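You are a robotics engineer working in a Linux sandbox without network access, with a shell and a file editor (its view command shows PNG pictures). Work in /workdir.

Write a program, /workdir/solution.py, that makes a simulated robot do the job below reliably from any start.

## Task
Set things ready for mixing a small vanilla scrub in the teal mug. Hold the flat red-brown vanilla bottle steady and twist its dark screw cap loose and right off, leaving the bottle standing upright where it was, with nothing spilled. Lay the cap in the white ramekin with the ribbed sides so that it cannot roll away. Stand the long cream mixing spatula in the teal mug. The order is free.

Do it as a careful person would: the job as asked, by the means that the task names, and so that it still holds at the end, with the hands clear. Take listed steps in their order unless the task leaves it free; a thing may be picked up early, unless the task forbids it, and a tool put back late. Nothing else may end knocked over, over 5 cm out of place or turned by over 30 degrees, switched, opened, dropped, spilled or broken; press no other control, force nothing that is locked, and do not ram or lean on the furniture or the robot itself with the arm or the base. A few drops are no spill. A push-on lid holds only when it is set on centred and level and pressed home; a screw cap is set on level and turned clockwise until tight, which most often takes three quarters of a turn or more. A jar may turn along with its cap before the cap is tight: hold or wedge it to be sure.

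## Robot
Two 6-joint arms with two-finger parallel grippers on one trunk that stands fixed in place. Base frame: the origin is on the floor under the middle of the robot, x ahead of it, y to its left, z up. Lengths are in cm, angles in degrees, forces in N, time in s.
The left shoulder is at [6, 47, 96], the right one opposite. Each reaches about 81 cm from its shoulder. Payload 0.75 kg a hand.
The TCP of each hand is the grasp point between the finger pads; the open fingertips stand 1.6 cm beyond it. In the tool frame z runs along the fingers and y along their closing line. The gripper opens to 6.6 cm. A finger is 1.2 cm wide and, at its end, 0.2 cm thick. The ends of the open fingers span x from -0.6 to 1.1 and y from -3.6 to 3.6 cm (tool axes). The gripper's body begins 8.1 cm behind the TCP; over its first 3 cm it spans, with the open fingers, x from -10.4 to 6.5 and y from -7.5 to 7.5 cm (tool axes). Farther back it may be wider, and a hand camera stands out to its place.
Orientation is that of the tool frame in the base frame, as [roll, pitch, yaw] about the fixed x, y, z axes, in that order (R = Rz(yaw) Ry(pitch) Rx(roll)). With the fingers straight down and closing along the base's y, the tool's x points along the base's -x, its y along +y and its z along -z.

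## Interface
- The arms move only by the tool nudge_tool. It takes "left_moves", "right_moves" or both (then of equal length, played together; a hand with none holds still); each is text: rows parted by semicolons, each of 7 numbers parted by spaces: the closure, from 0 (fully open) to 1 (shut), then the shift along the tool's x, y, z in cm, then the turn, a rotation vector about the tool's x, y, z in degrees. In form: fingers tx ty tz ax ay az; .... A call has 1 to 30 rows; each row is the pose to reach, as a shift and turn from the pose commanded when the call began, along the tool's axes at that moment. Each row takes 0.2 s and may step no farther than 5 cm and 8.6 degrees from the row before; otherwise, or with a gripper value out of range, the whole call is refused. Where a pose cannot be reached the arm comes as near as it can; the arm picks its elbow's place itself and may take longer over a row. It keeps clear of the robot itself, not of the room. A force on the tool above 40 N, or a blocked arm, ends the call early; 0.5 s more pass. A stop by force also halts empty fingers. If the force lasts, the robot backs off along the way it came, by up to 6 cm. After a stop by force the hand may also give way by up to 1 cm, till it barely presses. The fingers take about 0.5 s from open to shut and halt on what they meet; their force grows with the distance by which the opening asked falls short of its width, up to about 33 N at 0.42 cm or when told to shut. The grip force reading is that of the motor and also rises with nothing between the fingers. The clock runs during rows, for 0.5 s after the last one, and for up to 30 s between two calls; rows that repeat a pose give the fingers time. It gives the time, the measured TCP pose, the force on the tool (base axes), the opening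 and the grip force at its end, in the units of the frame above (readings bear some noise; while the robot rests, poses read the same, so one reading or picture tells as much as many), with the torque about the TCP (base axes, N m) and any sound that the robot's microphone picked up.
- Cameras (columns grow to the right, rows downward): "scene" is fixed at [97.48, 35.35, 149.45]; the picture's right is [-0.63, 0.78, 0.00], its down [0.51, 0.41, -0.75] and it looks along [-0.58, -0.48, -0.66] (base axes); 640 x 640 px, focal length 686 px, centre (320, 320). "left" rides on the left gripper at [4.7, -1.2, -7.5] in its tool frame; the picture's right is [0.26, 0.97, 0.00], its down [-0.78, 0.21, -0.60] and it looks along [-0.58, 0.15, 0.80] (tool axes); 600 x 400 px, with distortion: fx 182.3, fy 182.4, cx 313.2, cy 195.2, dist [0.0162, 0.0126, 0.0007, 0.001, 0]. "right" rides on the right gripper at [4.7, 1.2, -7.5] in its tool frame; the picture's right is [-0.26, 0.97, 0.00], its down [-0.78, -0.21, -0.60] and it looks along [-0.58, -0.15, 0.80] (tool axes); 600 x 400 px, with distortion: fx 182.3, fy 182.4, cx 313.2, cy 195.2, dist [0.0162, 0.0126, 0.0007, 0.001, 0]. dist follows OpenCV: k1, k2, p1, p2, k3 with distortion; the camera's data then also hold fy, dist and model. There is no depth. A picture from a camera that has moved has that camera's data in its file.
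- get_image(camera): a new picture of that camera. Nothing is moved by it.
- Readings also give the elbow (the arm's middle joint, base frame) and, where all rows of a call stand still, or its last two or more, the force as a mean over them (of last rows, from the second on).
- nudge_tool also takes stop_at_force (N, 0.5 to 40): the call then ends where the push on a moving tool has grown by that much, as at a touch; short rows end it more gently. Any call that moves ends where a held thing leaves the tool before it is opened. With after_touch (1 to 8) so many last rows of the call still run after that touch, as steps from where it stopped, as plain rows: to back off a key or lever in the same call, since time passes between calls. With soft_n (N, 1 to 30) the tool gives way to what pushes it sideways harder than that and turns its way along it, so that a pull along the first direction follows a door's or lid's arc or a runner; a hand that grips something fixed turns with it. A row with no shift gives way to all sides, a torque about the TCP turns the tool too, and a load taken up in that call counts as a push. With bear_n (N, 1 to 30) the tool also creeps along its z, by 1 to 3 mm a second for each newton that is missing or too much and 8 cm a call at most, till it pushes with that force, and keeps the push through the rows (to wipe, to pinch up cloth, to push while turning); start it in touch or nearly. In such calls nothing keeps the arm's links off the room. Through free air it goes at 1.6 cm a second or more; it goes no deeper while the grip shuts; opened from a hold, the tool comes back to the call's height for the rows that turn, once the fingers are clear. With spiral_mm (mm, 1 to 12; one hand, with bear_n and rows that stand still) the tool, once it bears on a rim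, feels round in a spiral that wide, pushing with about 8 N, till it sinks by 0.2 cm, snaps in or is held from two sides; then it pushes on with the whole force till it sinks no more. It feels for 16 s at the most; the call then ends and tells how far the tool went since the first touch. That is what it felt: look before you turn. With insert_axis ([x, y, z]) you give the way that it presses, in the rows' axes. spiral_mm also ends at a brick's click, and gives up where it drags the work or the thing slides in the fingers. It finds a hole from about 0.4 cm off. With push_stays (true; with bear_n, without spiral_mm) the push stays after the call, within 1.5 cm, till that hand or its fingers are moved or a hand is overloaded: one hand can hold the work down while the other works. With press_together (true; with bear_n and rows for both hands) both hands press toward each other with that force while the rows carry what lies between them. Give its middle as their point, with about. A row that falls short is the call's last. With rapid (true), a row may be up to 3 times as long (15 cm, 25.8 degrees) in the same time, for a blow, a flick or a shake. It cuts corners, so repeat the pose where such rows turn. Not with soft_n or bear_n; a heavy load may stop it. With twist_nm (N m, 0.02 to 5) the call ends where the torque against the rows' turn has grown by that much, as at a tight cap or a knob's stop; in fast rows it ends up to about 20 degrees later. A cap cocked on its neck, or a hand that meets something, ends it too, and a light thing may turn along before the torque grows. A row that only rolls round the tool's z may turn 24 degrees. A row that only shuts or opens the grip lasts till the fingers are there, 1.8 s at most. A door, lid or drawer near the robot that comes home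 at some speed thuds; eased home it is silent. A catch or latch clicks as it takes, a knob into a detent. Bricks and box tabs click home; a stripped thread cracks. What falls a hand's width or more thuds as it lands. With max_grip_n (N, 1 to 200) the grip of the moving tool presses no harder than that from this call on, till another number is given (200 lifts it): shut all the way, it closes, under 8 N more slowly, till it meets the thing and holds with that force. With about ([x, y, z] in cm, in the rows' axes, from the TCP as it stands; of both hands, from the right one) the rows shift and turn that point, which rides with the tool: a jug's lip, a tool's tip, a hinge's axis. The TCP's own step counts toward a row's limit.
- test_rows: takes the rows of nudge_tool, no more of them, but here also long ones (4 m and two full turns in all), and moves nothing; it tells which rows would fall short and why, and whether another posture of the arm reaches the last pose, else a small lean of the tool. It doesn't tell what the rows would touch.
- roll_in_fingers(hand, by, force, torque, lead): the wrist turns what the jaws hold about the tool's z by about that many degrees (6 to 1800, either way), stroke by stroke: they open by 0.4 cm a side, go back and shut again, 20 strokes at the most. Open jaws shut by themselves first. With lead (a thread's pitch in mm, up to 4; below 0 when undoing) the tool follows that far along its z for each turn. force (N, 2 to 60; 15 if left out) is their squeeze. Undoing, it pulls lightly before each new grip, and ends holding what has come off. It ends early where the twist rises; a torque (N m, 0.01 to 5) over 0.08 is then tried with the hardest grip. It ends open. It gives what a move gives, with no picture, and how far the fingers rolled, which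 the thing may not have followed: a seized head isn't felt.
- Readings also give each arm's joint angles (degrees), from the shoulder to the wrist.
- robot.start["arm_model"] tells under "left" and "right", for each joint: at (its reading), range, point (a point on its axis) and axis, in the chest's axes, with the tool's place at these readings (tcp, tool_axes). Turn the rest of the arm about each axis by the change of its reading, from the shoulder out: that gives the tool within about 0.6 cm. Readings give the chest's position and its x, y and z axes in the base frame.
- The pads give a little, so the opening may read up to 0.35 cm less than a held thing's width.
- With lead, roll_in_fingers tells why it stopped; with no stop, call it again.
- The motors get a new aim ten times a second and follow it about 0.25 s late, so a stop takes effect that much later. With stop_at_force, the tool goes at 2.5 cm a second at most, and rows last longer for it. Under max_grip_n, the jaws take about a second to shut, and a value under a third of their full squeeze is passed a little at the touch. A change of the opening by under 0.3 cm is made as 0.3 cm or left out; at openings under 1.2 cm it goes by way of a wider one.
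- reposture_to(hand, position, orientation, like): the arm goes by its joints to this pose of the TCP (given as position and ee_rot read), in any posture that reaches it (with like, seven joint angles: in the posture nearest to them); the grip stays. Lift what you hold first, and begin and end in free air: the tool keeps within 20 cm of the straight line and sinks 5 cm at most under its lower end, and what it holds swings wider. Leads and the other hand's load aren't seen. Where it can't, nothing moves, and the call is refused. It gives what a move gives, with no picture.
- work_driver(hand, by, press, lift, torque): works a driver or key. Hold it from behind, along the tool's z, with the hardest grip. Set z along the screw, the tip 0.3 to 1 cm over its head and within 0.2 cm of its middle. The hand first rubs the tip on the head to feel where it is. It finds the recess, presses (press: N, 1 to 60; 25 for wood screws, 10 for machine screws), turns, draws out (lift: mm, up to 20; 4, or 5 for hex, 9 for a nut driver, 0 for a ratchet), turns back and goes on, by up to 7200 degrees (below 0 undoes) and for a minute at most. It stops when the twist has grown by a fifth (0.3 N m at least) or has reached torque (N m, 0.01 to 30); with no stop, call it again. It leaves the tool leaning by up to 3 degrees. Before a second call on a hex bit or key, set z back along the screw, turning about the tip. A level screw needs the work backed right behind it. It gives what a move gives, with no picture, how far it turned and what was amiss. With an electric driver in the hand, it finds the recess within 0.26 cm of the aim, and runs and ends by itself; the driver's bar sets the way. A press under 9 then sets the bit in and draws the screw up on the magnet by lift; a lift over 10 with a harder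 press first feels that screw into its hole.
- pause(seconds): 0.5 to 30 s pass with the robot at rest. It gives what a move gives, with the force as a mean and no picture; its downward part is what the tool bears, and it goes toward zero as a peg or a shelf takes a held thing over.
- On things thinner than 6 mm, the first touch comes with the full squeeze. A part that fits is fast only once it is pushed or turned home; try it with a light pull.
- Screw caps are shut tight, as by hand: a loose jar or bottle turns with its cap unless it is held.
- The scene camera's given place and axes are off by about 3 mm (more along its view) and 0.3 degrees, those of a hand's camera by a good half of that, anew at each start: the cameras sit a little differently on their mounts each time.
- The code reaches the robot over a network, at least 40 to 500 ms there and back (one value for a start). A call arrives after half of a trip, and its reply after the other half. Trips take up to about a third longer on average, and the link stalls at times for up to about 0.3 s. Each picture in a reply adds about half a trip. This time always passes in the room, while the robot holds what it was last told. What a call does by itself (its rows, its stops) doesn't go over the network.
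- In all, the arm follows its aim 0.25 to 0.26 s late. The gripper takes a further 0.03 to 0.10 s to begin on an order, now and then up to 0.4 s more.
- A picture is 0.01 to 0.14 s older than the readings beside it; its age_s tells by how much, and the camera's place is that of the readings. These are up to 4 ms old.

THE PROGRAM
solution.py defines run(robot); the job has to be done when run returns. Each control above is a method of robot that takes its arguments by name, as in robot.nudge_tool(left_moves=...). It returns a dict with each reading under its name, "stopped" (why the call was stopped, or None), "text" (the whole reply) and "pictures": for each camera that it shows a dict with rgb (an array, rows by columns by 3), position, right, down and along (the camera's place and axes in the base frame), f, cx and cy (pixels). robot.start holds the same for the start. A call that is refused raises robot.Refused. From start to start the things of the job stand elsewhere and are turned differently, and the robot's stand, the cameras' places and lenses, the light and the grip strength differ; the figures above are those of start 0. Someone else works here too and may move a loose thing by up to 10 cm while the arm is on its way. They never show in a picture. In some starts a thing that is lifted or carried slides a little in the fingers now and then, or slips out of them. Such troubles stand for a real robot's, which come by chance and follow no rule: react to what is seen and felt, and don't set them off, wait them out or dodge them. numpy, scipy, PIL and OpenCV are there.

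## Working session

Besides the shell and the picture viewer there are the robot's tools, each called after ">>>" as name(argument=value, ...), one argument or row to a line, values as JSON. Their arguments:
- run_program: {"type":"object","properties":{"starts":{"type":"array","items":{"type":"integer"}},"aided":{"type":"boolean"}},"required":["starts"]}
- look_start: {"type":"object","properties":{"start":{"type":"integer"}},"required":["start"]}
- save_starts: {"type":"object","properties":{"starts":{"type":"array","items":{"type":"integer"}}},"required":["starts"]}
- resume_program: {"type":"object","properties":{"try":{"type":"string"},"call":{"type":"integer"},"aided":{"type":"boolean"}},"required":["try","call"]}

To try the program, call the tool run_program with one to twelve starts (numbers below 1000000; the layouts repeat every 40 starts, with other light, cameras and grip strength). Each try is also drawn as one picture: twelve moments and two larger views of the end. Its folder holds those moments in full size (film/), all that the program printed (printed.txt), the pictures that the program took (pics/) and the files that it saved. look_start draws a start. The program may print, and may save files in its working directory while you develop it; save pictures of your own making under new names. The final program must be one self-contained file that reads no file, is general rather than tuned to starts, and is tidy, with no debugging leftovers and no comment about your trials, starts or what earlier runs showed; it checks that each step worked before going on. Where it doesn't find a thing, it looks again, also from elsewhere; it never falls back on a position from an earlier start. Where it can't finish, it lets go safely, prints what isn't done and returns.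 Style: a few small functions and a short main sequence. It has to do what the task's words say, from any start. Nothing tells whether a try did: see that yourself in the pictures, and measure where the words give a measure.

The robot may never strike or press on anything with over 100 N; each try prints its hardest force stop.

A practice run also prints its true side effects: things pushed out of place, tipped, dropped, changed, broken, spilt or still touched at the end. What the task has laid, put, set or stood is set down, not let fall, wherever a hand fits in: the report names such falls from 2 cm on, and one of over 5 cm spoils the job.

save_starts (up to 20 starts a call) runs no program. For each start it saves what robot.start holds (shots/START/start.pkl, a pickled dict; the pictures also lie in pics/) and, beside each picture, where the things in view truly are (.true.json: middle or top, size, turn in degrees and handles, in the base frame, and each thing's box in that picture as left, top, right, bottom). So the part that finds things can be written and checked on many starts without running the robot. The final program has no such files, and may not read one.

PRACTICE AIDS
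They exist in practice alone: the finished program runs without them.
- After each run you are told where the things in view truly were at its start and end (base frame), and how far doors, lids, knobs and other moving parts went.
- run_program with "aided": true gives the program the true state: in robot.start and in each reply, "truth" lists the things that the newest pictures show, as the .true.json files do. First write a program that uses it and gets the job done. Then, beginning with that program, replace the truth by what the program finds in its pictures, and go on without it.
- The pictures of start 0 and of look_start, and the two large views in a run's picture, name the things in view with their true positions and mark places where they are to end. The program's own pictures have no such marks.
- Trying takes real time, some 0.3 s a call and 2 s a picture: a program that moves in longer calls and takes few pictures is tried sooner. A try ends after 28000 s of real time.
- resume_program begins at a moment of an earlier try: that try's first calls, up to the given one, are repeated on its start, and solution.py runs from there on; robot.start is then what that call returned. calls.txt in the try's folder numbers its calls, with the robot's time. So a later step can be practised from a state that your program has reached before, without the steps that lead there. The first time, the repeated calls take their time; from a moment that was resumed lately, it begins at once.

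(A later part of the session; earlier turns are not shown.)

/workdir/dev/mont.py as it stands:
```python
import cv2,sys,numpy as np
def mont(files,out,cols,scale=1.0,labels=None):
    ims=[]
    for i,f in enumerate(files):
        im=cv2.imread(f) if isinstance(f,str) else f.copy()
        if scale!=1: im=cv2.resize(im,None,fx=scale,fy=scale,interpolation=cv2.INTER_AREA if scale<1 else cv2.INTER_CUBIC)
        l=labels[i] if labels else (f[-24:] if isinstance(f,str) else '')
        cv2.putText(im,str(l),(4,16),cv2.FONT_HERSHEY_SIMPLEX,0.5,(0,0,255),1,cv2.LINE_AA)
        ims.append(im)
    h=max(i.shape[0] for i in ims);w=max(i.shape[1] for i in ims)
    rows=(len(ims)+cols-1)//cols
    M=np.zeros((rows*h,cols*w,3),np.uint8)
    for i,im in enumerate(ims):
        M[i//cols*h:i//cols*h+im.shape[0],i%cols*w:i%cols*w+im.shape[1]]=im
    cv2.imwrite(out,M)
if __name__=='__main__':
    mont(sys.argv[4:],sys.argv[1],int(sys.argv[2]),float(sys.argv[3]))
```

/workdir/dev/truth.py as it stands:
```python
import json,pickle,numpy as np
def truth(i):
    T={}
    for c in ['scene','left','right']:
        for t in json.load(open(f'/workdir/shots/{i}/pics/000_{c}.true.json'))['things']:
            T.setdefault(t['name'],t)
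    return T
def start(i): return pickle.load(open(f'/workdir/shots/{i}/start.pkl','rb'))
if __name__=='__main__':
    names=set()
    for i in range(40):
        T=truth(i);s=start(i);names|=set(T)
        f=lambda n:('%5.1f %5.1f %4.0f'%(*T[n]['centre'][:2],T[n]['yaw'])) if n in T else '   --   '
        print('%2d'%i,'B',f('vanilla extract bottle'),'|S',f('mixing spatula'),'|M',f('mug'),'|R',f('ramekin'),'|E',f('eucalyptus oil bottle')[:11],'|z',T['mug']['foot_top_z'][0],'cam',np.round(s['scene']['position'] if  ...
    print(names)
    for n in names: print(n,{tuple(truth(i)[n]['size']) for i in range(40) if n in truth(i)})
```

View /workdir/dev/z.png

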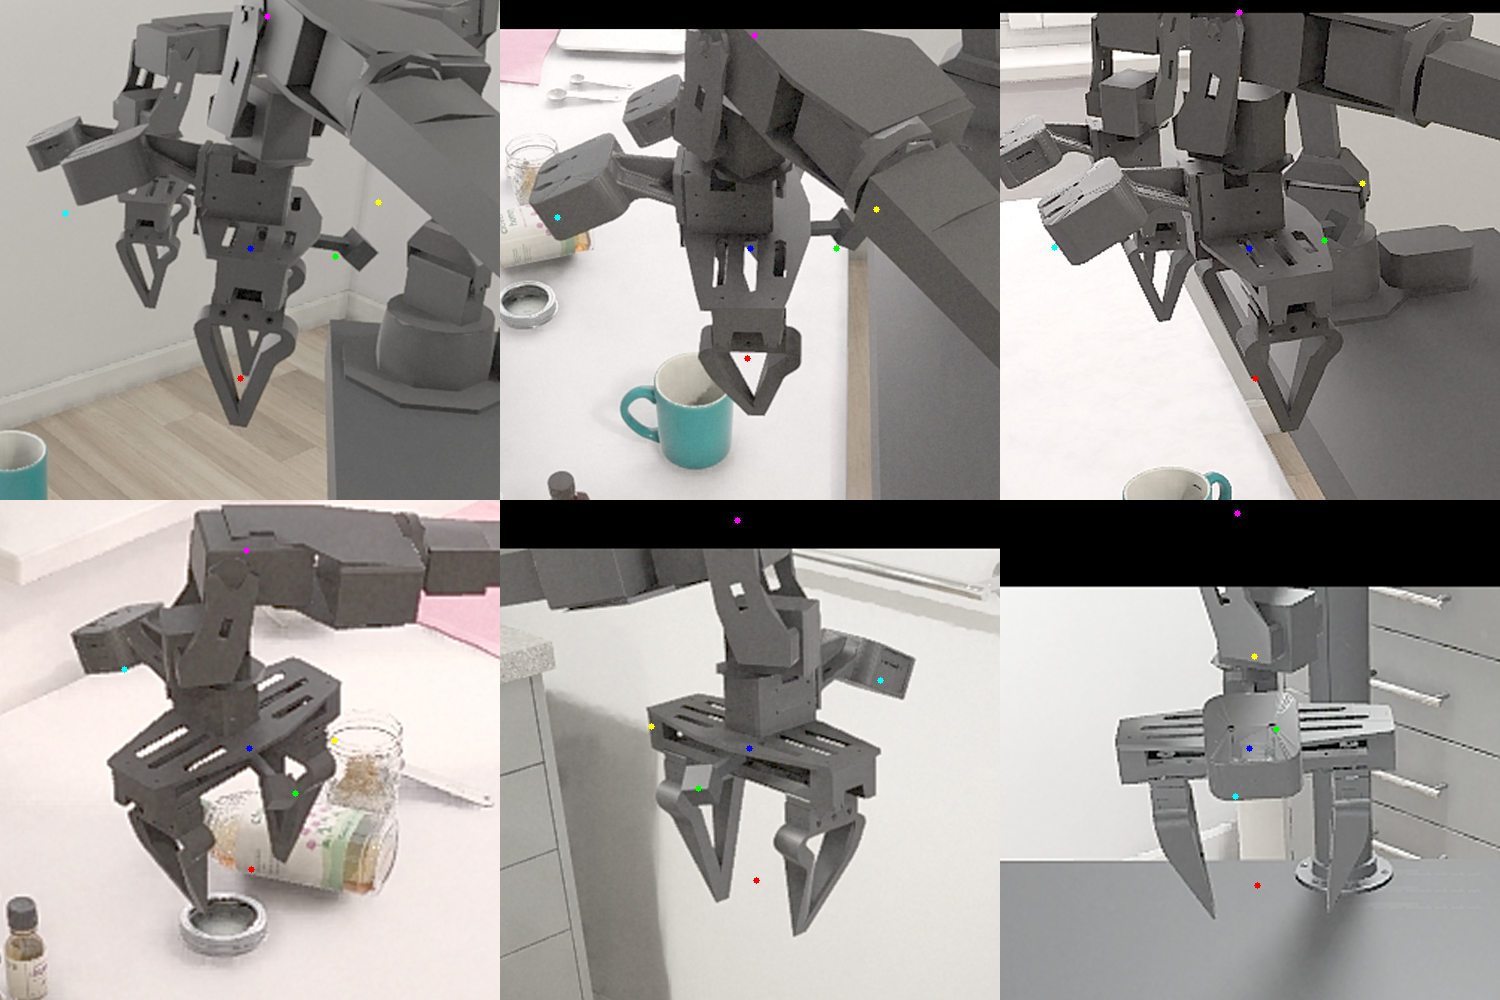

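```bash
cd /workdir; cat > dev/kin.py <<'E'
import numpy as np
from scipy.spatial.transform import Rotation as Rot
SIDE={'left':-1,'right':1}
UPPER,FORE,HAND,BEND=30.59,30.0,19.97,11.31
def rz(a):
    c,s=np.cos(np.radians(a)),np.sin(np.radians(a));return np.array([[c,-s,0],[s,c,0],[0,0,1]])
def ry(a):
    c,s=np.cos(np.radians(a)),np.sin(np.radians(a));return np.array([[c,0,s],[0,1,0],[-s,0,c]])
def shoulder(h): return np.array([6.,-47*SIDE[h],96.])
def fk(h,q):
    s=SIDE[h];A=rz(s*q[0])
    e=shoulder(h)+UPPER*(A@ry(q[1]+BEND))[:,2]
    F=A@ry(q[1]+q[3]);w=e+FORE*F[:,2]
    R=F@rz(s*q[4])@ry(q[5])@rz(s*q[6])
    return w+HAND*R[:,2],R,e,w
def ik(h,p,R,flip=False):
    s=SIDE[h];d=p-HAND*R[:,2]-shoulder(h);L=np.linalg.norm(d)
    c=(L*L-UPPER**2-FORE**2)/(2*UPPER*FORE)
    if abs(c)>1: return None
    b=np.arccos(c);a=np.arctan2(np.hypot(d[0],d[1]),d[2])-np.arctan2(FORE*np.sin(b),UPPER+FORE*np.cos(b))
    q0=np.degrees(np.arctan2(d[1],d[0]));q1=np.degrees(a)-BEND;q3=np.degrees(b)+BEND
    W=(rz(q0)@ry(q1+q3)).T@R
    g=-1 if flip else 1
    q4=np.degrees(np.arctan2(g*W[1,2],g*W[0,2]));q5=g*np.degrees(np.arccos(np.clip(W[2,2],-1,1)));q6=np.degrees(np.arctan2(g*W[2,1],-g*W[2,0]))
    return np.array([s*q0,q1,0,q3,s*q4,q5,s*q6])
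def aim(heading,tilt,roll=0):
    "tilt from straight down, fingers leaning toward heading; roll 0: big box ahead/up"
    return rz(heading)@ry(180-tilt)@rz(roll)
if __name__=='__main__':
    from truth import *
    for i in [0,5,10]:
        s=start(i)
        for h in SIDE:
            p,R,e,w=fk(h,s[h+'_joint angles']);R2=Rot.from_euler('xyz',s[h+'_ee_rot'],degrees=True).as_matrix()
            print(np.round(p-s[h+'_position'],2),np.round(Rot.from_matrix(R.T@R2).as_rotvec(degrees=True),2),np.round(ik(h,p,R)-s[h+'_joint angles'],2),s['chest position'],s['arm_model'][h]['point'][1])
    for i in range(40):
        T=truth(i);o='%2d'%i
        for n,z in [('vanilla cap',87),('mixing spatula',77.6),('ramekin',79)]:
          o+=' | '+n[:7]
          for h in SIDE:
            c=np.array(T[n]['centre'],float);c[2]=z;d=c-shoulder(h);hd=np.degrees(np.arctan2(d[1],d[0]))
            t=next((t for t in range(0,91,2) if (q:=ik(h,c,aim(hd,t))) is not None and q[1]<68 and q[3]>25),99)
            o+=' %s D%.0f tilt %2d'%(h[0],np.hypot(*d[:2]),t)
        print(o)
E
cd dev; python3 kin.py
```

```text
[ 0.03 -0.02  0.05] [-0.08 -0.    0.  ] [-0. -0.  0.  0.  0.  0. -0.] [-0.01, 0.0, 95.99] [6.0, 47.0, 0.0]
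[-0.    0.01 -0.04] [-0.06 -0.08 -0.  ] [-0. -0.  0.  0.  0. -0. -0.] [-0.01, 0.0, 95.99] [6.0, -47.0, 0.0]
[ 0.07 -0.03  0.  ] [ 0.04 -0.05 -0.1 ] [0. 0. 0. 0. 0. 0. 0.] [0.01, -0.01, 96.0] [6.0, 47.0, 0.0]
[-0.01  0.02 -0.04] [-0.06 -0.06 -0.02] [ 0. -0.  0.  0. -0. -0.  0.] [0.01, -0.01, 96.0] [6.0, -47.0, 0.0]
[-0.02 -0.03 -0.01] [0.01 0.01 0.  ] [ 0.  0.  0. -0.  0.  0.  0.] [-0.01, -0.01, 95.99] [6.0, 47.0, 0.0]
[ 0.04  0.02 -0.01] [-0.05 -0.03 -0.  ] [-0. -0.  0.  0. -0. -0. -0.] [-0.01, -0.01, 95.99] [6.0, -47.0, 0.0]
 0 | vanilla l D68 tilt 26 r D62 tilt 10 | mixing  l D52 tilt  0 r D78 tilt 99 | ramekin l D49 tilt  0 r D66 tilt 20
 1 | vanilla l D59 tilt  0 r D64 tilt 14 | mixing  l D51 tilt  0 r D77 tilt 99 | ramekin l D44 tilt  0 r D67 tilt 20
 2 | vanilla l D60 tilt  2 r D71 tilt 34 | mixing  l D53 tilt  0 r D80 tilt 99 | ramekin l D42 tilt  0 r D65 tilt 14
 3 | vanilla l D53 tilt  0 r D68 tilt 28 | mixing  l D60 tilt  2 r D83 tilt 99 | ramekin l D40 tilt  0 r D68 tilt 24
 4 | vanilla l D62 tilt 10 r D81 tilt 99 | mixing  l D49 tilt  0 r D82 tilt 99 | ramekin l D51 tilt  0 r D63 tilt 10
 5 | vanilla l D63 tilt 12 r D77 tilt 58 | mixing  l D56 tilt  0 r D68 tilt 28 | ramekin l D50 tilt  0 r D59 tilt  0
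 6 | vanilla l D58 tilt  0 r D58 tilt  0 | mixing  l D60 tilt  2 r D67 tilt 24 | ramekin l D47 tilt  0 r D71 tilt 36
 7 | vanilla l D57 tilt  0 r D65 tilt 18 | mixing  l D56 tilt  0 r D76 tilt 99 | ramekin l D55 tilt  0 r D55 tilt  0
 8 | vanilla l D61 tilt  8 r D60 tilt  4 | mixing  l D50 tilt  0 r D69 tilt 30 | ramekin l D47 tilt  0 r D57 tilt  0
 9 | vanilla l D65 tilt 18 r D74 tilt 48 | mixing  l D55 tilt  0 r D79 tilt 99 | ramekin l D59 tilt  0 r D61 tilt  4
10 | vanilla l D85 tilt 99 r D45 tilt  0 | mixing  l D82 tilt 99 r D55 tilt  0 | ramekin l D68 tilt 26 r D43 tilt  0
11 | vanilla l D55 tilt  0 r D69 tilt 30 | mixing  l D53 tilt  0 r D75 tilt 99 | ramekin l D34 tilt  0 r D70 tilt 32
12 | vanilla l D74 tilt 48 r D71 tilt 34 | mixing  l D60 tilt  4 r D69 tilt 30 | ramekin l D68 tilt 24 r D55 tilt  0
13 | vanilla l D62 tilt 10 r D58 tilt  0 | mixing  l D56 tilt  0 r D68 tilt 28 | ramekin l D49 tilt  0 r D59 tilt  0
14 | vanilla l D56 tilt  0 r D63 tilt 12 | mixing  l D58 tilt  0 r D73 tilt 48 | ramekin l D44 tilt  0 r D66 tilt 18
15 | vanilla l D64 tilt 14 r D68 tilt 28 | mixing  l D56 tilt  0 r D75 tilt 99 | ramekin l D47 tilt  0 r D67 tilt 22
16 | vanilla l D59 tilt  0 r D66 tilt 22 | mixing  l D63 tilt 10 r D61 tilt  4 | ramekin l D46 tilt  0 r D63 tilt 10
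17 | vanilla l D61 tilt  6 r D59 tilt  0 | mixing  l D60 tilt  2 r D70 tilt 36 | ramekin l D50 tilt  0 r D61 tilt  2
18 | vanilla l D56 tilt  0 r D57 tilt  0 | mixing  l D46 tilt  0 r D76 tilt 99 | ramekin l D45 tilt  0 r D61 tilt  4
19 | vanilla l D62 tilt  8 r D76 tilt 58 | mixing  l D47 tilt  0 r D78 tilt 99 | ramekin l D47 tilt  0 r D63 tilt 10
20 | vanilla l D55 tilt  0 r D73 tilt 42 | mixing  l D40 tilt  0 r D86 tilt 99 | ramekin l D39 tilt  0 r D71 tilt 38
21 | vanilla l D62 tilt 10 r D71 tilt 36 | mixing  l D49 tilt  0 r D73 tilt 48 | ramekin l D49 tilt  0 r D57 tilt  0
22 | vanilla l D70 tilt 34 r D77 tilt 58 | mixing  l D56 tilt  0 r D74 tilt 54 | ramekin l D58 tilt  0 r D57 tilt  0
23 | vanilla l D64 tilt 16 r D56 tilt  0 | mixing  l D59 tilt  0 r D73 tilt 46 | ramekin l D53 tilt  0 r D58 tilt  0
24 | vanilla l D63 tilt 12 r D60 tilt  4 | mixing  l D55 tilt  0 r D79 tilt 99 | ramekin l D45 tilt  0 r D72 tilt 40
25 | vanilla l D60 tilt  4 r D66 tilt 22 | mixing  l D68 tilt 26 r D75 tilt 99 | ramekin l D58 tilt  0 r D56 tilt  0
26 | vanilla l D66 tilt 22 r D70 tilt 34 | mixing  l D46 tilt  0 r D74 tilt 99 | ramekin l D50 tilt  0 r D61 tilt  4
27 | vanilla l D64 tilt 14 r D75 tilt 50 | mixing  l D55 tilt  0 r D79 tilt 99 | ramekin l D51 tilt  0 r D56 tilt  0
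28 | vanilla l D67 tilt 24 r D64 tilt 14 | mixing  l D65 tilt 16 r D78 tilt 99 | ramekin l D56 tilt  0 r D59 tilt  0
29 | vanilla l D68 tilt 26 r D59 tilt  0 | mixing  l D69 tilt 30 r D74 tilt 99 | ramekin l D59 tilt  0 r D58 tilt  0
30 | vanilla l D51 tilt  0 r D59 tilt  0 | mixing  l D59 tilt  0 r D60 tilt  2 | ramekin l D42 tilt  0 r D59 tilt  0
31 | vanilla l D67 tilt 24 r D64 tilt 14 | mixing  l D59 tilt  0 r D75 tilt 99 | ramekin l D48 tilt  0 r D63 tilt 12
32 | vanilla l D66 tilt 20 r D62 tilt  8 | mixing  l D65 tilt 16 r D78 tilt 99 | ramekin l D53 tilt  0 r D65 tilt 16
33 | vanilla l D51 tilt  0 r D75 tilt 48 | mixing  l D64 tilt 12 r D75 tilt 99 | ramekin l D53 tilt  0 r D55 tilt  0
34 | vanilla l D62 tilt  8 r D70 tilt 30 | mixing  l D55 tilt  0 r D79 tilt 99 | ramekin l D55 tilt  0 r D57 tilt  0
35 | vanilla l D69 tilt 28 r D73 tilt 40 | mixing  l D59 tilt  0 r D72 tilt 42 | ramekin l D44 tilt  0 r D69 tilt 28
36 | vanilla l D58 tilt  0 r D63 tilt 10 | mixing  l D48 tilt  0 r D75 tilt 99 | ramekin l D37 tilt  0 r D72 tilt 40
37 | vanilla l D50 tilt  0 r D71 tilt 36 | mixing  l D44 tilt  0 r D87 tilt 99 | ramekin l D39 tilt  0 r D71 tilt 36
38 | vanilla l D52 tilt  0 r D66 tilt 22 | mixing  l D55 tilt  0 r D79 tilt 99 | ramekin l D57 tilt  0 r D55 tilt  0
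39 | vanilla l D58 tilt  0 r D74 tilt 46 | mixing  l D64 tilt 14 r D87 tilt 99 | ramekin l D43 tilt  0 r D66 tilt 20
```

```bash
cd /workdir; cat > dev/base.py <<'E'
import pickle,time
class Bot:
    def __init__(s,robot):
        s.r=robot;s.last=dict(robot.start);s.grip={'left':0.,'right':0.};s.log=[('start',robot.start)]
    def call(s,name,tag=None,**k):
        t=time.time();o=getattr(s.r,name)(**k)
        s.last.update({a:b for a,b in o.items() if a!='pictures'})
        s.log.append((tag or name,{**o,'pictures':{}} if name!='get_image' else {**s.last,**o}))
        return o
    def pose(s,h): return np.array(s.last[h+'_position']),Rot.from_euler('xyz',s.last[h+'_ee_rot'],degrees=True).as_matrix()
    def rows(s,h,p,R,step=2.5,turn=7,hold=1):
        p0,R0=s.pose(h);d=R0.T@(p-p0);w=Rot.from_matrix(R0.T@R).as_rotvec(degrees=True)
        n=int(min(28,max(1,np.ceil(np.linalg.norm(d)/step),np.ceil(np.linalg.norm(w)/turn))))
        return ';'.join(' '.join('%.3f'%v for v in [s.grip[h],*d*k/n,*w*k/n]) for k in [*range(1,n+1)]+[n]*hold)
    def move(s,h,p,R,step=2.5,turn=7,**k):
        o=s.call('nudge_tool',**{h+'_moves':s.rows(h,np.array(p,float),R,step,turn)},**k)
        p1,R1=s.pose(h)
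        print('move',h,'t',o['time'],'err',np.round(p1-p,2),np.round(Rot.from_matrix(R1@R.T).as_rotvec(degrees=True),1),'F',o[h+'_contact_force'],'T',o[h+'_ft_torque'],o['stopped'],list(o.get('pictures',{})))
        return o
    def shot(s,c,tag): return s.call('get_image',tag,camera=c)
    def save(s): pickle.dump(s.log,open('log.pkl','wb'))
def truth_of(robot): return {t['name']:t for t in (robot.start['truth']['things'] if isinstance(robot.start['truth'],dict) and 'things' in robot.start['truth'] else robot.start['truth'])}
E
cat > dev/e1.py <<'E'
def run(robot):
    b=Bot(robot)
    print(type(robot.start['truth']),str(robot.start['truth'])[:300])
    try:
        for h in ['left','right']:
            s=SIDE[h];p0,R0=b.pose(h)
            for k,(p,hd,tl,ro) in enumerate([((40,-8*s,100),20*s,0,0),((42,-5*s,98),45*s,15,0),((42,-5*s,98),45*s,45,0),((42,-5*s,98),45*s,70,0),((42,-5*s,98),15*s,70,0),((42,-5*s,98),75*s,70,0),((42,-5*s,98),75*s,30,0),((42,-8*s,98),-15*s,0,0),((42,-8*s,98),-75*s,0,0)]):
                if k==0 and h=='left':
                    q,Q=b.pose('right');b.move('right',(28,-28,108),Q)
                o=b.move(h,p,aim(hd,tl,ro))
                if k==0: print(o['text'],list(o))
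                b.move(h,p,aim(hd,tl,ro))
                o=b.shot(h,f'{h}{k}')
                if k==0: print(o['text'],list(o))
                if k in(1,3): b.shot('scene',f'scene{h}{k}')
            b.move(h,(28,-28*s,108),R0)
        print(robot.test_rows(right_moves='0 -30 30 10 0 0 0; 0 -60 40 10 0 0 0')['text'])
    finally: b.save()
E
mk(){ sed '/^if __name__/,$d' dev/kin.py; cat dev/base.py dev/$1.py; }; mk e1 > solution.py; cat > dev/mk.sh <<'E'
cd /workdir; { sed '/^if __name__/,$d' dev/kin.py; cat dev/base.py dev/$1.py; } > solution.py
E
```

```text
(no output)
```

>>> run_program(
  starts=[1],
  aided=true,
)

```text
start 1: the program ran to its end; ended at 68 s after 62 calls; force stops 0; side effects: none; picture: runs/003_start1/film.png
truly, at the start (base frame, cm): vanilla extract bottle middle [45.2, 3.2, 81.1], turned -81.0 degrees; vanilla cap middle [45.2, 3.2, 85.8], turned -81.0 degrees; table ramekin top [34.5, 13.2, 76.8], turned -156.0 degrees; mixing spatula middle [47.5, 18.1, 76.2], turned 132.0 degrees; mug middle [50.5, -9.1, 80.7], turned 164.0 degrees; lid middle [48.8, 24.1, 83.4], turned -25.0 degrees; ramekin middle [34.5, 13.2, 78.3], turned -156.0 degrees; eucalyptus oil bottle middle [48.8, 24.1, 80.0], turned -25.0 degrees; gift jar lid middle [60.5, 18.1, 81.1], turned -45.0 degrees; gift jar lid middle [57.6, 31.5, 81.1], turned -5.0 degrees; small gift jar middle [60.5, 18.1, 78.8], turned -45.0 degrees; small gift jar middle [57.6, 31.5, 78.8], turned -5.0 degrees
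truly, at the end (base frame, cm): vanilla extract bottle middle [45.2, 3.2, 81.1], turned -81.0 degrees; vanilla cap middle [45.2, 3.2, 85.8], turned -81.0 degrees; table ramekin top [34.5, 13.2, 76.8], turned -156.0 degrees; mixing spatula middle [47.5, 18.1, 76.2], turned 132.0 degrees; mug middle [50.5, -9.1, 80.7], turned 164.0 degrees; lid middle [48.8, 24.1, 83.4], turned -25.0 degrees; ramekin middle [34.5, 13.2, 78.3], turned -156.0 degrees; eucalyptus oil bottle middle [48.8, 24.1, 80.0], turned -25.0 degrees; gift jar lid middle [57.6, 31.5, 81.1], turned -5.0 degrees; small gift jar middle [57.6, 31.5, 78.8], turned -5.0 degrees; gift jar lid middle [60.5, 18.1, 81.1], turned -45.0 degrees
truly, parts that move: dial turns from 0 (shut) to 355 (open) degrees: 0 at the start, 0 to 0 on the way, 0 at the end
eft_grip_force', 'left_joint angles', 'left_elbow', 'right_position', 'right_ee_rot', 'right_contact_force', 'right_ft_torque', 'right_grip_width', 'right_grip_force', 'right_joint angles', 'right_elbow', "right joints allow a turn about the tool's z of", 'chest position', 'chest axes', 'truth', 'pictures']
move right t 39.3 err [ 0.04 -0.09  0.  ] [-0.1  0.2  0. ] F [-18.5, -21.0, -8.5] T [0.23, -0.25, 0.0] None []
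taken ['stopped', 'text', 'taken', 'truth', 'pictures']
move right t 41.4 err [ 0.01  0.22 -1.9 ] [-1.3  1.1  0.3] F [14.0, 16.4, 1.7] T [-0.32, 0.14, 0.0] None []
move right t 42.4 err [-0.19  0.01  0.08] [ 0.1 -0.1  0.2] F [17.8, 20.6, 4.3] T [-0.38, 0.17, -0.04] None []
move right t 44.6 err [ 0.18 -0.03  0.22] [ 0.  -0.1 -0.1] F [12.9, 14.2, 0.1] T [-0.29, 0.32, -0.05] None []
move right t 45.7 err [ 0.05 -0.04  0.09] [-0.  -0.2 -0. ] F [13.1, 14.7, -0.1] T [-0.29, 0.3, -0.08] None []
move right t 47.4 err [0.16 0.03 0.2 ] [-8.   8.6 -0.5] F [10.6, 13.1, -5.6] T [-0.11, -0.03, -0.35] None []
move right t 48.6 err [0.08 0.1  0.24] [-7.3  8.1 -0.2] F [9.2, 13.9, -5.7] T [-0.11, -0.05, -0.35] None []
move right t 50.8 err [-0.36 -0.35  1.09] [ 0.7 -1.2  0.7] F [-6.0, -14.0, 1.3] T [0.0, 0.21, 0.35] None []
move right t 51.9 err [-0.1   0.12  0.11] [ 0.2  0.2 -0. ] F [-6.3, -14.4, 1.3] T [0.04, 0.15, 0.43] None []
move right t 53.9 err [ 0.1   0.52 -1.3 ] [ -1.1   0.2 -26.7] F [9.1, 13.9, -6.4] T [0.22, -0.29, -0.05] None []
move right t 54.8 err [ 0.08  0.51 -1.3 ] [ -1.2   0.2 -26.6] F [8.0, 12.7, -6.7] T [0.24, -0.3, -0.06] None []
move right t 55.8 err [-0.37  0.27 -1.88] [ 30.6 -17.7 -24. ] F [-2.9, 0.3, -9.9] T [0.15, -0.33, 0.01] None []
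move right t 56.7 err [-0.38  0.3  -1.76] [ 30.  -17.3 -23.9] F [-2.4, -0.8, -9.8] T [0.16, -0.44, 0.13] None []
move right t 58.2 err [-0.22  2.82 -1.65] [ 17.7 -58.8  52.2] F [-2.0, 1.8, -5.6] T [0.05, -0.26, -0.23] None []
move right t 59.2 err [-0.23  2.79 -1.66] [ 17.1 -57.9  51.8] F [0.4, 0.5, -3.3] T [-0.02, 0.03, 0.09] None []
move right t 63.9 err [-0.03  0.3   1.93] [ 1.8 -1.   0.2] F [-20.4, -21.2, -10.4] T [0.19, -0.33, 0.03] None []
move right t 64.9 err [0.02 0.15 0.5 ] [ 0.6 -0.3 -0.1] F [3.7, 5.0, 7.6] T [-0.16, 0.26, 0.05] None []
move right t 68.2 err [ 0.18  0.31 -0.72] [-0.6  0.8 -0.4] F [10.2, 9.6, 4.9] T [0.29, -0.21, -0.05] None []
right hand would fall short: row 1, 2 (row 1: the arm is stretched; short by 16.9 cm and 0.0 degrees; no clear posture reaches the last pose from here)
```

```bash
cd /workdir; ls runs/003_start1 runs/003_start1/pics | head -30; cut -c1-700 runs/003_start1/printed.txt | head -60
```

```text
runs/003_start1:
calls.txt
film
film.png
log.pkl
pics
printed.txt
solution.py

runs/003_start1/pics:
000_left.json
000_left.png
000_right.json
000_right.png
000_scene.json
000_scene.png
005_left.json
005_left.png
008_left.json
008_left.png
009_scene.json
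009_scene.png
012_left.json
012_left.png
016_left.json
016_left.png
017_scene.json
017_scene.png
020_left.json
020_left.png
<class 'list'> [{'name': 'vanilla extract bottle', 'centre': [45.2, 3.2, 81.1], 'size': [4.6, 2.5, 10.2], 'yaw': -81.0, 'tilt': 0, 'foot_top_z': [76.0, 86.2]}, {'name': 'vanilla cap', 'centre': [45.2, 3.2, 85.8], 'size': [2.4, 2.4, 1.5], 'yaw': -81.0, 'tilt': 0, 'foot_top_z': [85.0, 86.5]}, {'name': 'table ramekin
move right t 2.6 err [0.2  0.26 0.04] [ 0.3 -0.1 -0. ] F [9.6, 10.4, 6.5] T [0.2, -0.34, -0.04] None []
move left t 4.8 err [-0.01 -0.02  0.27] [-0.3 -0.1  0.2] F [-17.9, 20.4, -9.0] T [-0.25, -0.3, 0.03] None []
time: 4.8
left_position: [39.99, 7.98, 100.27]
left_ee_rot: [-179.8, 0.2, 160.2]
left_contact_force: [-17.9, 20.4, -9.0]
left_ft_torque: [-0.25, -0.3, 0.03]
left_grip_width: 6.61
left_grip_force: 0.1
left_joint angles: [48.9, 34.2, 0.0, 50.4, 0.1, 95.2, 29.1]
left_elbow: [20.31, 30.61, 117.41]
right_position: [28.17, -27.78, 108.01]
right_ee_rot: [-179.5, -0.5, -179.9]
right_contact_force: [9.6, 8.4, 5.3]
right_ft_torque: [0.14, -0.27, -0.03]
right_grip_width: 6.61
right_grip_force: 0.1
right_joint angles: [41.0, -11.9, 0.0, 99.3, 0.0, 93.4, 40.8]
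right_elbow: [5.69, -47.28, 126.6]
left joints allow a turn about the tool's z of: [200.0, -140.0]
chest position: [0.01, 0.0, 96.0]
chest axes: [[1.0, 0.0, 0.0], [0.0, 1.0, 0.0], [0.0, 0.0, 1.0]] ['stopped', 'text', 'time', 'left_position', 'left_ee_rot', 'left_contact_force', 'left_ft_torque', 'left_grip_width', 'left_grip_force', 'left_joint angles', 'left_elbow', 'right_position', 'right_ee_rot', 'right_contact_force', 'right_ft_torque', 'right_grip_width', 'right_grip_force', 'right_joint angles', 'right_elbow', "left joints allow a turn about the tool's z of", 'chest position', 'chest axes', 'truth', 'pictures']
move left t 5.9 err [ 0.01 -0.02  0.26] [-0.2 -0.2 -0.2] F [-0.4, 1.3, 3.0] T [0.06, 0.19, 0.02] None []
taken ['stopped', 'text', 'taken', 'truth', 'pictures']
move left t 8.0 err [ 0.23  0.09 -2.2 ] [2.1 1.3 0.2] F [17.9, -20.1, 3.1] T [0.37, 0.21, 0.03] None []
move left t 9.0 err [-0.07 -0.03  0.05] [-0.3 -0.  -0.1] F [18.0, -20.4, 4.1] T [0.32, 0.18, 0.06] None []
move left t 11.2 err [-0.05  0.02  0.25] [-0.1 -0.1 -0. ] F [12.4, -14.2, -0.3] T [0.25, 0.24, 0.09] None []
move left t 12.3 err [-0.03 -0.02  0.29] [-0.4 -0.4 -0. ] F [11.6, -12.9, 0.8] T [0.29, 0.28, 0.1] None []
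move left t 14.2 err [ 0.05 -0.13 -0.12] [ 8.2  8.5 -0.2] F [9.6, -11.9, -6.9] T [-0.15, 0.12, -0.2] None []
move left t 15.1 err [ 0.11 -0.13 -0.03] [ 7.8  8.3 -0. ] F [10.4, -13.0, -4.7] T [0.02, 0.05, 0.16] None []
move left t 17.3 err [-0.24  0.38  1.52] [-1.1 -1.2 -0.5] F [-5.6, 13.9, 2.1] T [0.03, 0.13, -0.35] None []
move left t 18.4 err [-0.01  0.01  0.01] [-0.4 -0.   0.2] F [-4.9, 14.6, 2.0] T [0.01, 0.09, -0.27] None []
move left t 20.4 err [-0.04 -0.47 -1.52] [ 1.   0.5 26.7] F [8.8, -12.7, -6.5] T [-0.29, -0.21, 0.07] None []
move left t 21.3 err [-0.05 -0.46 -1.53] [ 1.1  0.4 26.8] F [7.9, -12.2, -7.6] T [-0.29, -0.2, 0.09] None []
move left t 22.3 err [-0.28 -0.16 -2.05] [-31.9 -17.2  25.7] F [-4.4, -3.9, -10.9] T [-0.62, 0.25, 0.52] None []
move left t 23.2 err [-0.18 -0.12 -1.98] [-31.7 -15.5  27.1] F [-12.6, -10.5, -8.1] T [-1.42, 1.2, 1.48] None []
move left t 27.2 err [-0.2  -0.23  1.99] [-0.4 -3.3 -2.1] F [-17.5, 18.2, -8.2] T [-0.24, -0.31, 0.0] None []
move left t 28.3 err [ 0.05 -0.08  0.08] [ 0.1 -0.1  0.1] F [-19.2, 21.3, -8.1] T [-0.23, -0.29, -0.01] None []
move left t 31.1 err [ 0.08 -0.11 -0.34] [0.1 0.3 0.1] F [-2.9, 2.6, -1.0] T [0.03, -0.11, 0.0] None []
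move left t 32.2 err [-0.01  0.05 -0.63] [0.6 0.7 0.2] F [14.4, -16.2, 5.8] T [0.23, 0.28, 0.0] None []
move left t 35.4 err [ 0.   -0.12  0.08] [-0.4 -0.1  0. ] F [10.4, -10.7, 4.4] T [-0.25, -0.26, 0.03] None []
move right t 38.3 err [ 0.05 -0.22  0.32] [ 0.1 -0.2 -0.4] F [-17.6, -21.5, -9.0] T [0.21, -0.31, -0.05] None []
time: 38.3
left_position: [27.99, 27.96, 108.06]
left_ee_rot: [179.9, -0.3, -179.9]
left_contact_force: [8.4, -9.3, 3.0]
left_ft_torque: [-0.18, -0.2, 0.05]
left_grip_width: 6.61
left_grip_force: 0.0
left_joint angles: [40.8, -12.6, 0.0, 99.9, 0.1, 93.1, 40.8]
left_elbow: [5.39, 47.5, 126.59]
right_position: [40.05, -8.22, 100.32]
right_ee_rot: [180.0, 0.2, -160.4]
right_contact_force: [-17.6, -21.5, -9.0]
right_ft_torque: [0.21, -0.31, -0.05]
right_grip_width: 6.61
right_grip_force: 0.1
right_joint angles: [48.8, 33.9, 0.0, 50.9, -0.1, 95.1, 29.1]
right_elbow: [20.29, -30.7, 117.61]
```

```bash
cd /workdir; cat > dev/v1.py <<'E'
import sys,pickle,cv2,numpy as np
sys.path.insert(0,'/workdir/dev')
from mont import mont
def proj(c,P):
    d=np.atleast_2d(P)-c['position'];z=d@c['along'];x=d@c['right']/z;y=d@c['down']/z
    if 'dist' in c:
        k1,k2,p1,p2,k3=c['dist'];r=x*x+y*y;g=1+k1*r+k2*r*r
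        x,y=x*g+2*p1*x*y+p2*(r+2*x*x),y*g+p1*(r+2*y*y)+2*p2*x*y
    return np.c_[c['cx']+c['f']*x,c['cy']+c.get('fy',c['f'])*y]
if __name__=='__main__':
    L=pickle.load(open(sys.argv[1]+'/log.pkl','rb'));ims=[];lab=[]
    for tag,o in L[1:]:
        for n,c in o['pictures'].items():
            if tag not in sys.argv[2:]: continue
            im=c['rgb'][...,::-1].copy()
            for t in o['truth']:
                if 'centre' in t and t['name'] in('vanilla cap','mixing spatula','ramekin','mug','lid'):
                    cv2.circle(im,tuple(int(v) for v in proj(c,np.array(t['centre']))[0]),2,(0,0,255),-1)
            ims.append(im);lab.append(tag+str(o.get(n+'_joint angles','')))
    mont(ims,'dev/z.png',3,1,lab)
E
python3 dev/v1.py runs/003_start1 left0 left1 left2 left3 left4 left7 right0 right2 right4 && echo ok
```

```text
ok
```

View /workdir/dev/z.png

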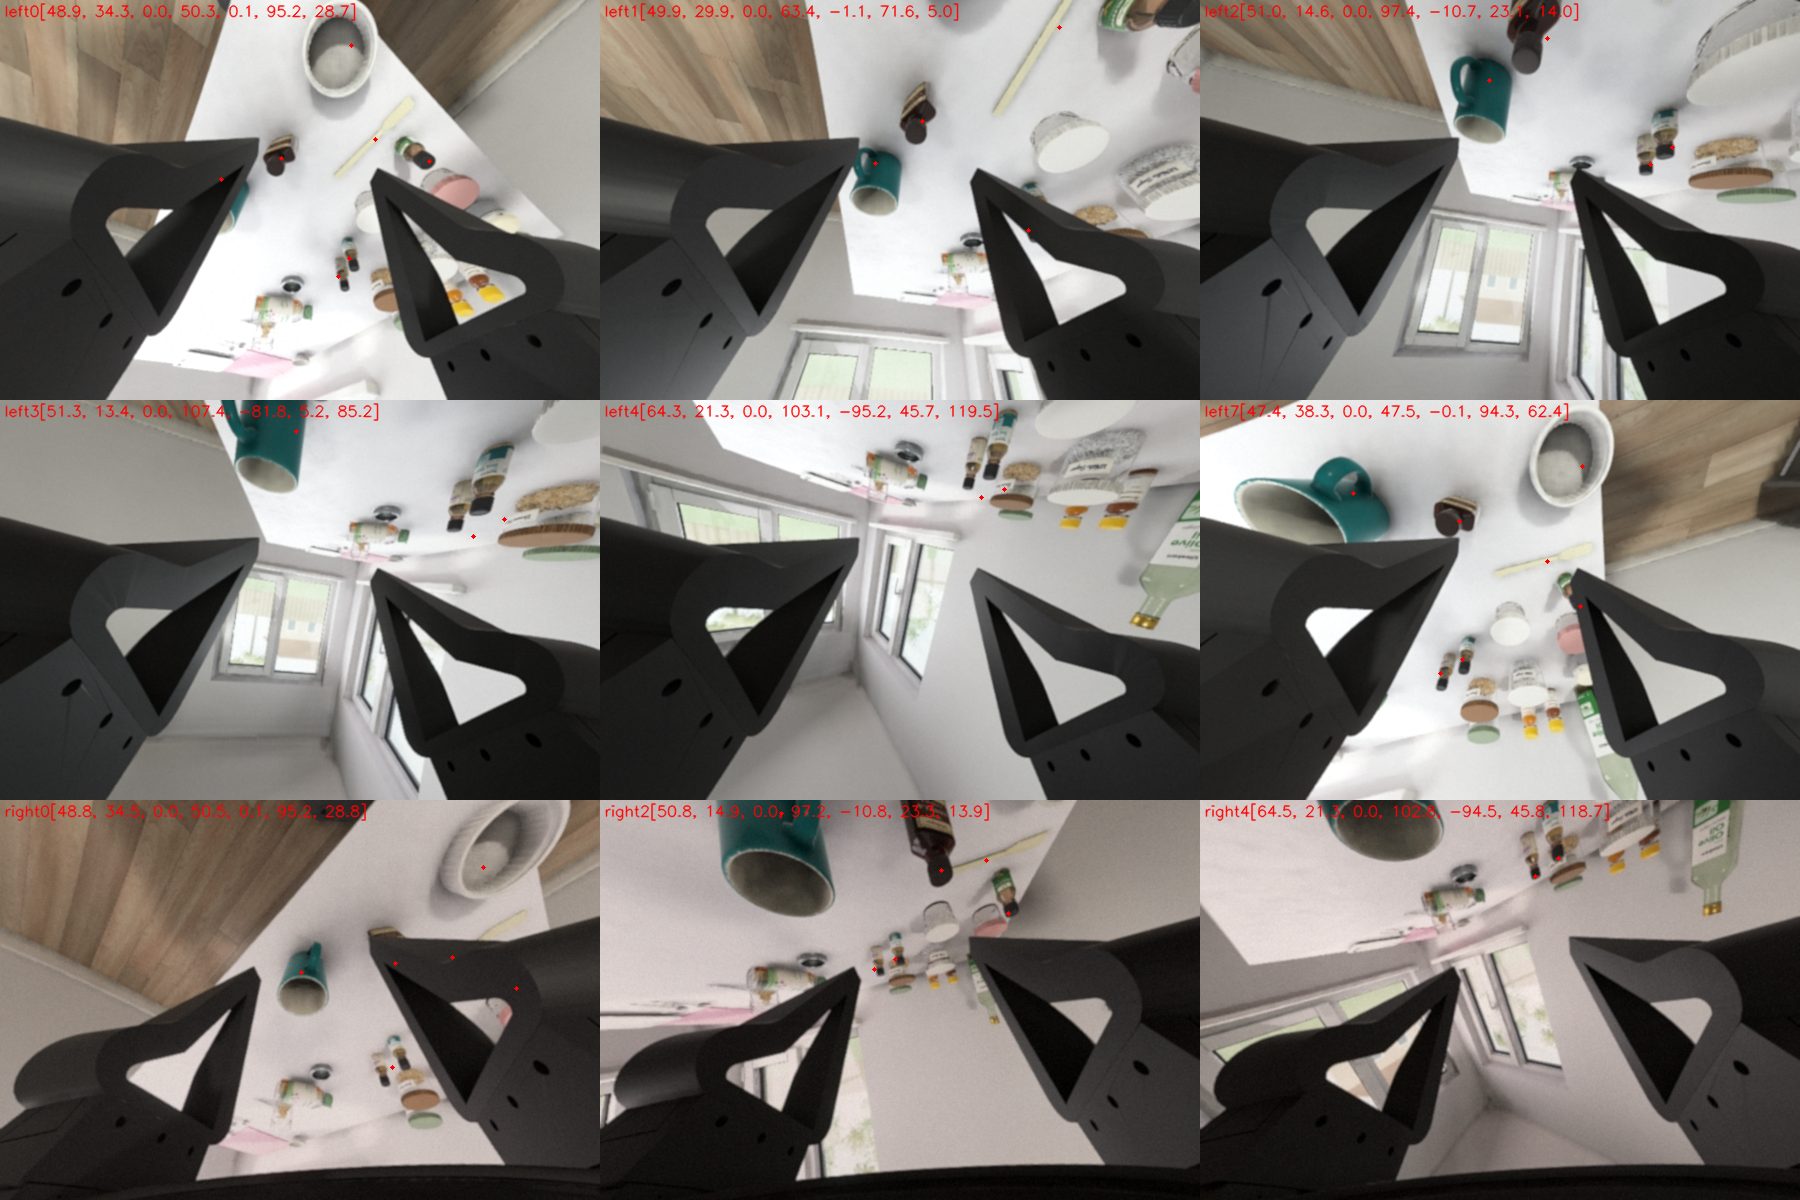

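```bash
cd /workdir; cat > dev/cal.py <<'E'
import sys,pickle,cv2,numpy as np
sys.path.insert(0,'/workdir/dev')
from kin import *
from v1 import proj
from scipy.optimize import least_squares
np.set_printoptions(precision=2,suppress=True,linewidth=200)
A=np.linspace(0,2*np.pi,48,endpoint=False)
def cyl(c,r,z0,z1): return np.array([[c[0]+r*np.cos(a),c[1]+r*np.sin(a),z] for a in A for z in(z0,z1)])
def model(t):
    n=t['name']
    if 'foot_top_z' not in t or t.get('tilt',0)>2: return None
    z0,z1=t['foot_top_z'];c=t['centre']
    if n in('vanilla cap','lid','gift jar lid','ramekin','metal screw band') or n.endswith(' lid'): return cyl(c,t['size'][1]/2,z0,z1)
    if n.endswith('oil bottle') and t['size'][2]<9: return np.r_[cyl(c,1.6,z0+.1,z0+5),cyl(c,.9,z1,z1)]
    if n=='mixing spatula': return np.array([[x,y*(1.05 if x>0 else .6),z] for x in(-8.7,8.7) for y in(-1,1) for z in(-.2,.2)])@rz(t['yaw']).T+c
    if n=='vanilla extract bottle': return np.r_[np.array([[x,y,z] for x in(-2.2,2.2) for y in(-1.15,1.15) for z in(-5,1.7)])@rz(t['yaw']).T+c,cyl(c,.9,z1,z1)]
    if n=='mug':
        u=rz(t['yaw'])[:,0];m=np.array(c)-1.85*u
        return np.r_[cyl(m,3.85,z0+.3,z1),[m+7.6*u+[0,0,1],m+6.6*u+[0,0,3],m+6.3*u+[0,0,-2]]]
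def truepose(o,h):
    c=o['pictures'][h];p=np.array(o[h+'_position']);R=Rot.from_euler('xyz',o[h+'_ee_rot'],degrees=True).as_matrix()
    H,W=c['rgb'].shape[:2] if 'rgb' in c else (400,600)
    items=[(model(t),np.array(t['box'],float),t['name']) for t in o['truth'] if 'box' in t and model(t) is not None]
    def cam(x):
        E=Rot.from_rotvec(x[3:],degrees=True).as_matrix()
        return {**c,'position':p+x[:3]+E@(c['position']-p),**{k:E@c[k] for k in('right','down','along')}}
    def res(x):
        k=cam(x);r=[x[:3]/3]
        for P,b,n in items:
            u=proj(k,P);e=np.r_[u.min(0),u.max(0)]-b-[.0,.0,0,0]
            ok=np.array([b[0]>1,b[1]>1,b[2]<W-2,b[3]<H-2]);r.append(e*ok*ok.all())
        return np.concatenate(r)
    s=least_squares(res,np.zeros(6),loss='soft_l1',f_scale=.7)
    sd=np.sqrt(np.diag(np.linalg.pinv(s.jac.T@s.jac)))*.7
    return s.x,sd,np.median(np.abs(s.fun[s.fun!=0])),len(items)
if __name__=='__main__':
    L=pickle.load(open(sys.argv[1]+'/log.pkl','rb'))
    for tag,o in L[1:]:
        for h in o['pictures']:
            if h=='scene': continue
            x,sd,m,n=truepose(o,h);q=np.array(o[h+'_joint angles']);p,R,e,w=fk(h,q)
            E=Rot.from_rotvec(x[3:],degrees=True).as_matrix()
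            q2=ik(h,p+x[:3],E@R,q[5]<0)
            c=o['pictures'][h]
            print(tag,'dp',x[:3],'dr',x[3:],'tool',R.T@x[3:],'sd',sd[:3].max().round(2),sd[3:].max().round(1),'res %.1f'%m,n,'q',q[[0,1,3,4,5,6]].round(0),'dq',None if q2 is None else (q2-q)[[0,1,3,4,5,6]].round(1))
    for h in SIDE:
        o=L[0][1];c=o['pictures'][h];p,R,_,_=fk(h,o[h+'_joint angles']);print(h,R.T@(c['position']-p),R.T@c['along'],c['f'],c['cx'],c['cy'])
E
python3 dev/cal.py runs/003_start1; cd dev; python3 -c "
from truth import *
from kin import *
np.set_printoptions(precision=2,suppress=True,linewidth=200)
for i in range(0,40,3):
  o=start(i)
  for h in SIDE:
    c=o['pictures'][h];p,R,_,_=fk(h,o[h+'_joint angles']);print(i,h[0],R.T@(c['position']-p),R.T@c['along'],c['f'],c['cx'],c['cy'],c['rgb'].shape[:2],end=' | ')
  print(o['pictures']['scene']['f'])
"
```

```text
left0 dp [0. 0. 0.] dr [0. 0. 0.] tool [0. 0. 0.] sd 2.1 0.0 res nan 0 q [49. 34. 50.  0. 95. 29.] dq [ 0. -0.  0. -0. -0.  0.]
left1 dp [0. 0. 0.] dr [0. 0. 0.] tool [0. 0. 0.] sd 2.1 0.0 res nan 0 q [50. 30. 63. -1. 72.  5.] dq [ 0. -0. -0.  0.  0.  0.]
left2 dp [0. 0. 0.] dr [0. 0. 0.] tool [0. 0. 0.] sd 2.1 0.0 res nan 0 q [ 51.  15.  97. -11.  23.  14.] dq [-0. -0.  0. -0. -0. -0.]
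left3 dp [0. 0. 0.] dr [0. 0. 0.] tool [0. 0. 0.] sd 2.1 0.0 res nan 0 q [ 51.  13. 107. -82.   5.  85.] dq [ 0.  0.  0. -0. -0. -0.]
left4 dp [0. 0. 0.] dr [0. 0. 0.] tool [0. 0. 0.] sd 2.1 0.0 res nan 0 q [ 64.  21. 103. -95.  46. 120.] dq [0. 0. 0. 0. 0. 0.]
left5 dp [0. 0. 0.] dr [0. 0. 0.] tool [0. 0. 0.] sd 2.1 0.0 res nan 0 q [  50.   16.  114. -174.   19.  174.] dq [ 0. -0.  0.  0. -0.  0.]
left6 dp [0. 0. 0.] dr [0. 0. 0.] tool [0. 0. 0.] sd 2.1 0.0 res nan 0 q [  50.   16.  113. -173.   14.  176.] dq [ 0. -0.  0. -0. -0.  0.]
left7 dp [0. 0. 0.] dr [0. 0. 0.] tool [0. 0. 0.] sd 2.1 0.0 res nan 0 q [47. 38. 48. -0. 94. 62.] dq [-0.  0. -0.  0.  0. -0.]
left8 dp [0. 0. 0.] dr [0. 0. 0.] tool [0. 0. 0.] sd 2.1 0.0 res nan 0 q [ 47.  39.  48.   0.  94. 122.] dq [ 0. -0.  0.  0.  0.  0.]
right0 dp [0. 0. 0.] dr [0. 0. 0.] tool [0. 0. 0.] sd 2.1 0.0 res nan 0 q [49. 34. 50.  0. 95. 29.] dq [ 0. -0.  0.  0.  0.  0.]
right1 dp [0. 0. 0.] dr [0. 0. 0.] tool [0. 0. 0.] sd 2.1 0.0 res nan 0 q [50. 30. 64. -1. 72.  5.] dq [ 0. -0. -0.  0.  0. -0.]
right2 dp [0. 0. 0.] dr [0. 0. 0.] tool [0. 0. 0.] sd 2.1 0.0 res nan 0 q [ 51.  15.  97. -11.  23.  14.] dq [-0. -0.  0.  0.  0. -0.]
right3 dp [0. 0. 0.] dr [0. 0. 0.] tool [0. 0. 0.] sd 2.1 0.0 res nan 0 q [ 51.  13. 108. -87.   5.  90.] dq [ 0.  0. -0. -0. -0. -0.]
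right4 dp [0. 0. 0.] dr [0. 0. 0.] tool [0. 0. 0.] sd 2.1 0.0 res nan 0 q [ 64.  21. 103. -94.  46. 119.] dq [ 0. -0.  0. -0.  0.  0.]
right5 dp [0. 0. 0.] dr [0. 0. 0.] tool [0. 0. 0.] sd 2.1 0.0 res nan 0 q [  50.   16.  114. -174.   19.  174.] dq [ 0. -0.  0.  0. -0.  0.]
right6 dp [0. 0. 0.] dr [0. 0. 0.] tool [0. 0. 0.] sd 2.1 0.0 res nan 0 q [  50.   15.  113. -175.   12.  174.] dq [ 0.  0. -0.  0. -0.  0.]
right7 dp [0. 0. 0.] dr [0. 0. 0.] tool [0. 0. 0.] sd 2.1 0.0 res nan 0 q [  51.   14.  110. -108.    6.  115.] dq [ 0. -0.  0.  0. -0. -0.]
right8 dp [0. 0. 0.] dr [0. 0. 0.] tool [0. 0. 0.] sd 2.1 0.0 res nan 0 q [ 47.  38.  48.   0.  94. 122.] dq [ 0. -0.  0.  0. -0.  0.]
left [ 4.71 -1.23 -7.58] [-0.58  0.15  0.8 ] 182.3 313.2 195.2
right [ 4.73  1.23 -7.6 ] [-0.58 -0.15  0.8 ] 182.3 313.2 195.2
0 l [ 4.71 -1.25 -7.51] [-0.58  0.15  0.8 ] 182.3 313.2 195.2 (400, 600) | 0 r [ 4.76  1.22 -7.61] [-0.58 -0.15  0.8 ] 182.3 313.2 195.2 (400, 600) | 685.8
3 l [ 4.81 -1.18 -7.59] [-0.58  0.15  0.8 ] 182.3 313.2 195.2 (400, 600) | 3 r [ 4.73  1.28 -7.57] [-0.57 -0.15  0.8 ] 182.3 313.2 195.2 (400, 600) | 795.0
6 l [ 4.68 -1.16 -7.58] [-0.58  0.15  0.8 ] 182.3 313.2 195.2 (400, 600) | 6 r [ 4.74  1.24 -7.54] [-0.58 -0.15  0.8 ] 182.3 313.2 195.2 (400, 600) | 840.2
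9 l [ 4.74 -1.28 -7.57] [-0.58  0.15  0.8 ] 182.3 313.2 195.2 (400, 600) | 9 r [ 4.71  1.23 -7.61] [-0.58 -0.15  0.8 ] 182.3 313.2 195.2 (400, 600) | 727.6
12 l [ 4.68 -1.2  -7.54] [-0.58  0.15  0.8 ] 182.3 313.2 195.2 (400, 600) | 12 r [ 4.72  1.19 -7.58] [-0.58 -0.15  0.8 ] 182.3 313.2 195.2 (400, 600) | 748.1
15 l [ 4.72 -1.28 -7.6 ] [-0.58  0.15  0.8 ] 182.3 313.2 195.2 (400, 600) | 15 r [ 4.77  1.24 -7.57] [-0.58 -0.15  0.8 ] 182.3 313.2 195.2 (400, 600) | 702.7
18 l [ 4.72 -1.31 -7.55] [-0.58  0.15  0.8 ] 182.3 313.2 195.2 (400, 600) | 18 r [ 4.73  1.26 -7.59] [-0.58 -0.15  0.8 ] 182.3 313.2 195.2 (400, 600) | 737.9
21 l [ 4.75 -1.24 -7.53] [-0.58  0.15  0.8 ] 182.3 313.2 195.2 (400, 600) | 21 r [ 4.74  1.26 -7.55] [-0.58 -0.15  0.8 ] 182.3 313.2 195.2 (400, 600) | 833.5
24 l [ 4.75 -1.19 -7.57] [-0.58  0.15  0.8 ] 182.3 313.2 195.2 (400, 600) | 24 r [ 4.7   1.19 -7.57] [-0.58 -0.15  0.8 ] 182.3 313.2 195.2 (400, 600) | 715.5
27 l [ 4.8  -1.26 -7.59] [-0.58  0.15  0.8 ] 182.3 313.2 195.2 (400, 600) | 27 r [ 4.71  1.23 -7.59] [-0.58 -0.15  0.8 ] 182.3 313.2 195.2 (400, 600) | 879.2
30 l [ 4.74 -1.3  -7.55] [-0.58  0.15  0.8 ] 182.3 313.2 195.2 (400, 600) | 30 r [ 4.78  1.22 -7.61] [-0.58 -0.15  0.8 ] 182.3 313.2 195.2 (400, 600) | 879.2
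33 l [ 4.75 -1.18 -7.57] [-0.58  0.15  0.8 ] 182.3 313.2 195.2 (400, 600) | 33 r [ 4.69  1.17 -7.59] [-0.58 -0.15  0.8 ] 182.3 313.2 195.2 (400, 600) | 879.2
36 l [ 4.67 -1.19 -7.61] [-0.58  0.15  0.8 ] 182.3 313.2 195.2 (400, 600) | 36 r [ 4.72  1.18 -7.62] [-0.58 -0.15  0.8 ] 182.3 313.2 195.2 (400, 600) | 683.0
39 l [ 4.69 -1.26 -7.57] [-0.58  0.15  0.8 ] 182.3 313.2 195.2 (400, 600) | 39 r [ 4.7  1.2 -7.6] [-0.58 -0.15  0.8 ] 182.3 313.2 195.2 (400, 600) | 746.6
numpy/_core/fromnumeric.py:3860: RuntimeWarning: Mean of empty slice.
  return _methods._mean(a, axis=axis, dtype=dtype,
numpy/_core/_methods.py:144: RuntimeWarning: invalid value encountered in scalar divide
  ret = ret.dtype.type(ret / rcount)
```

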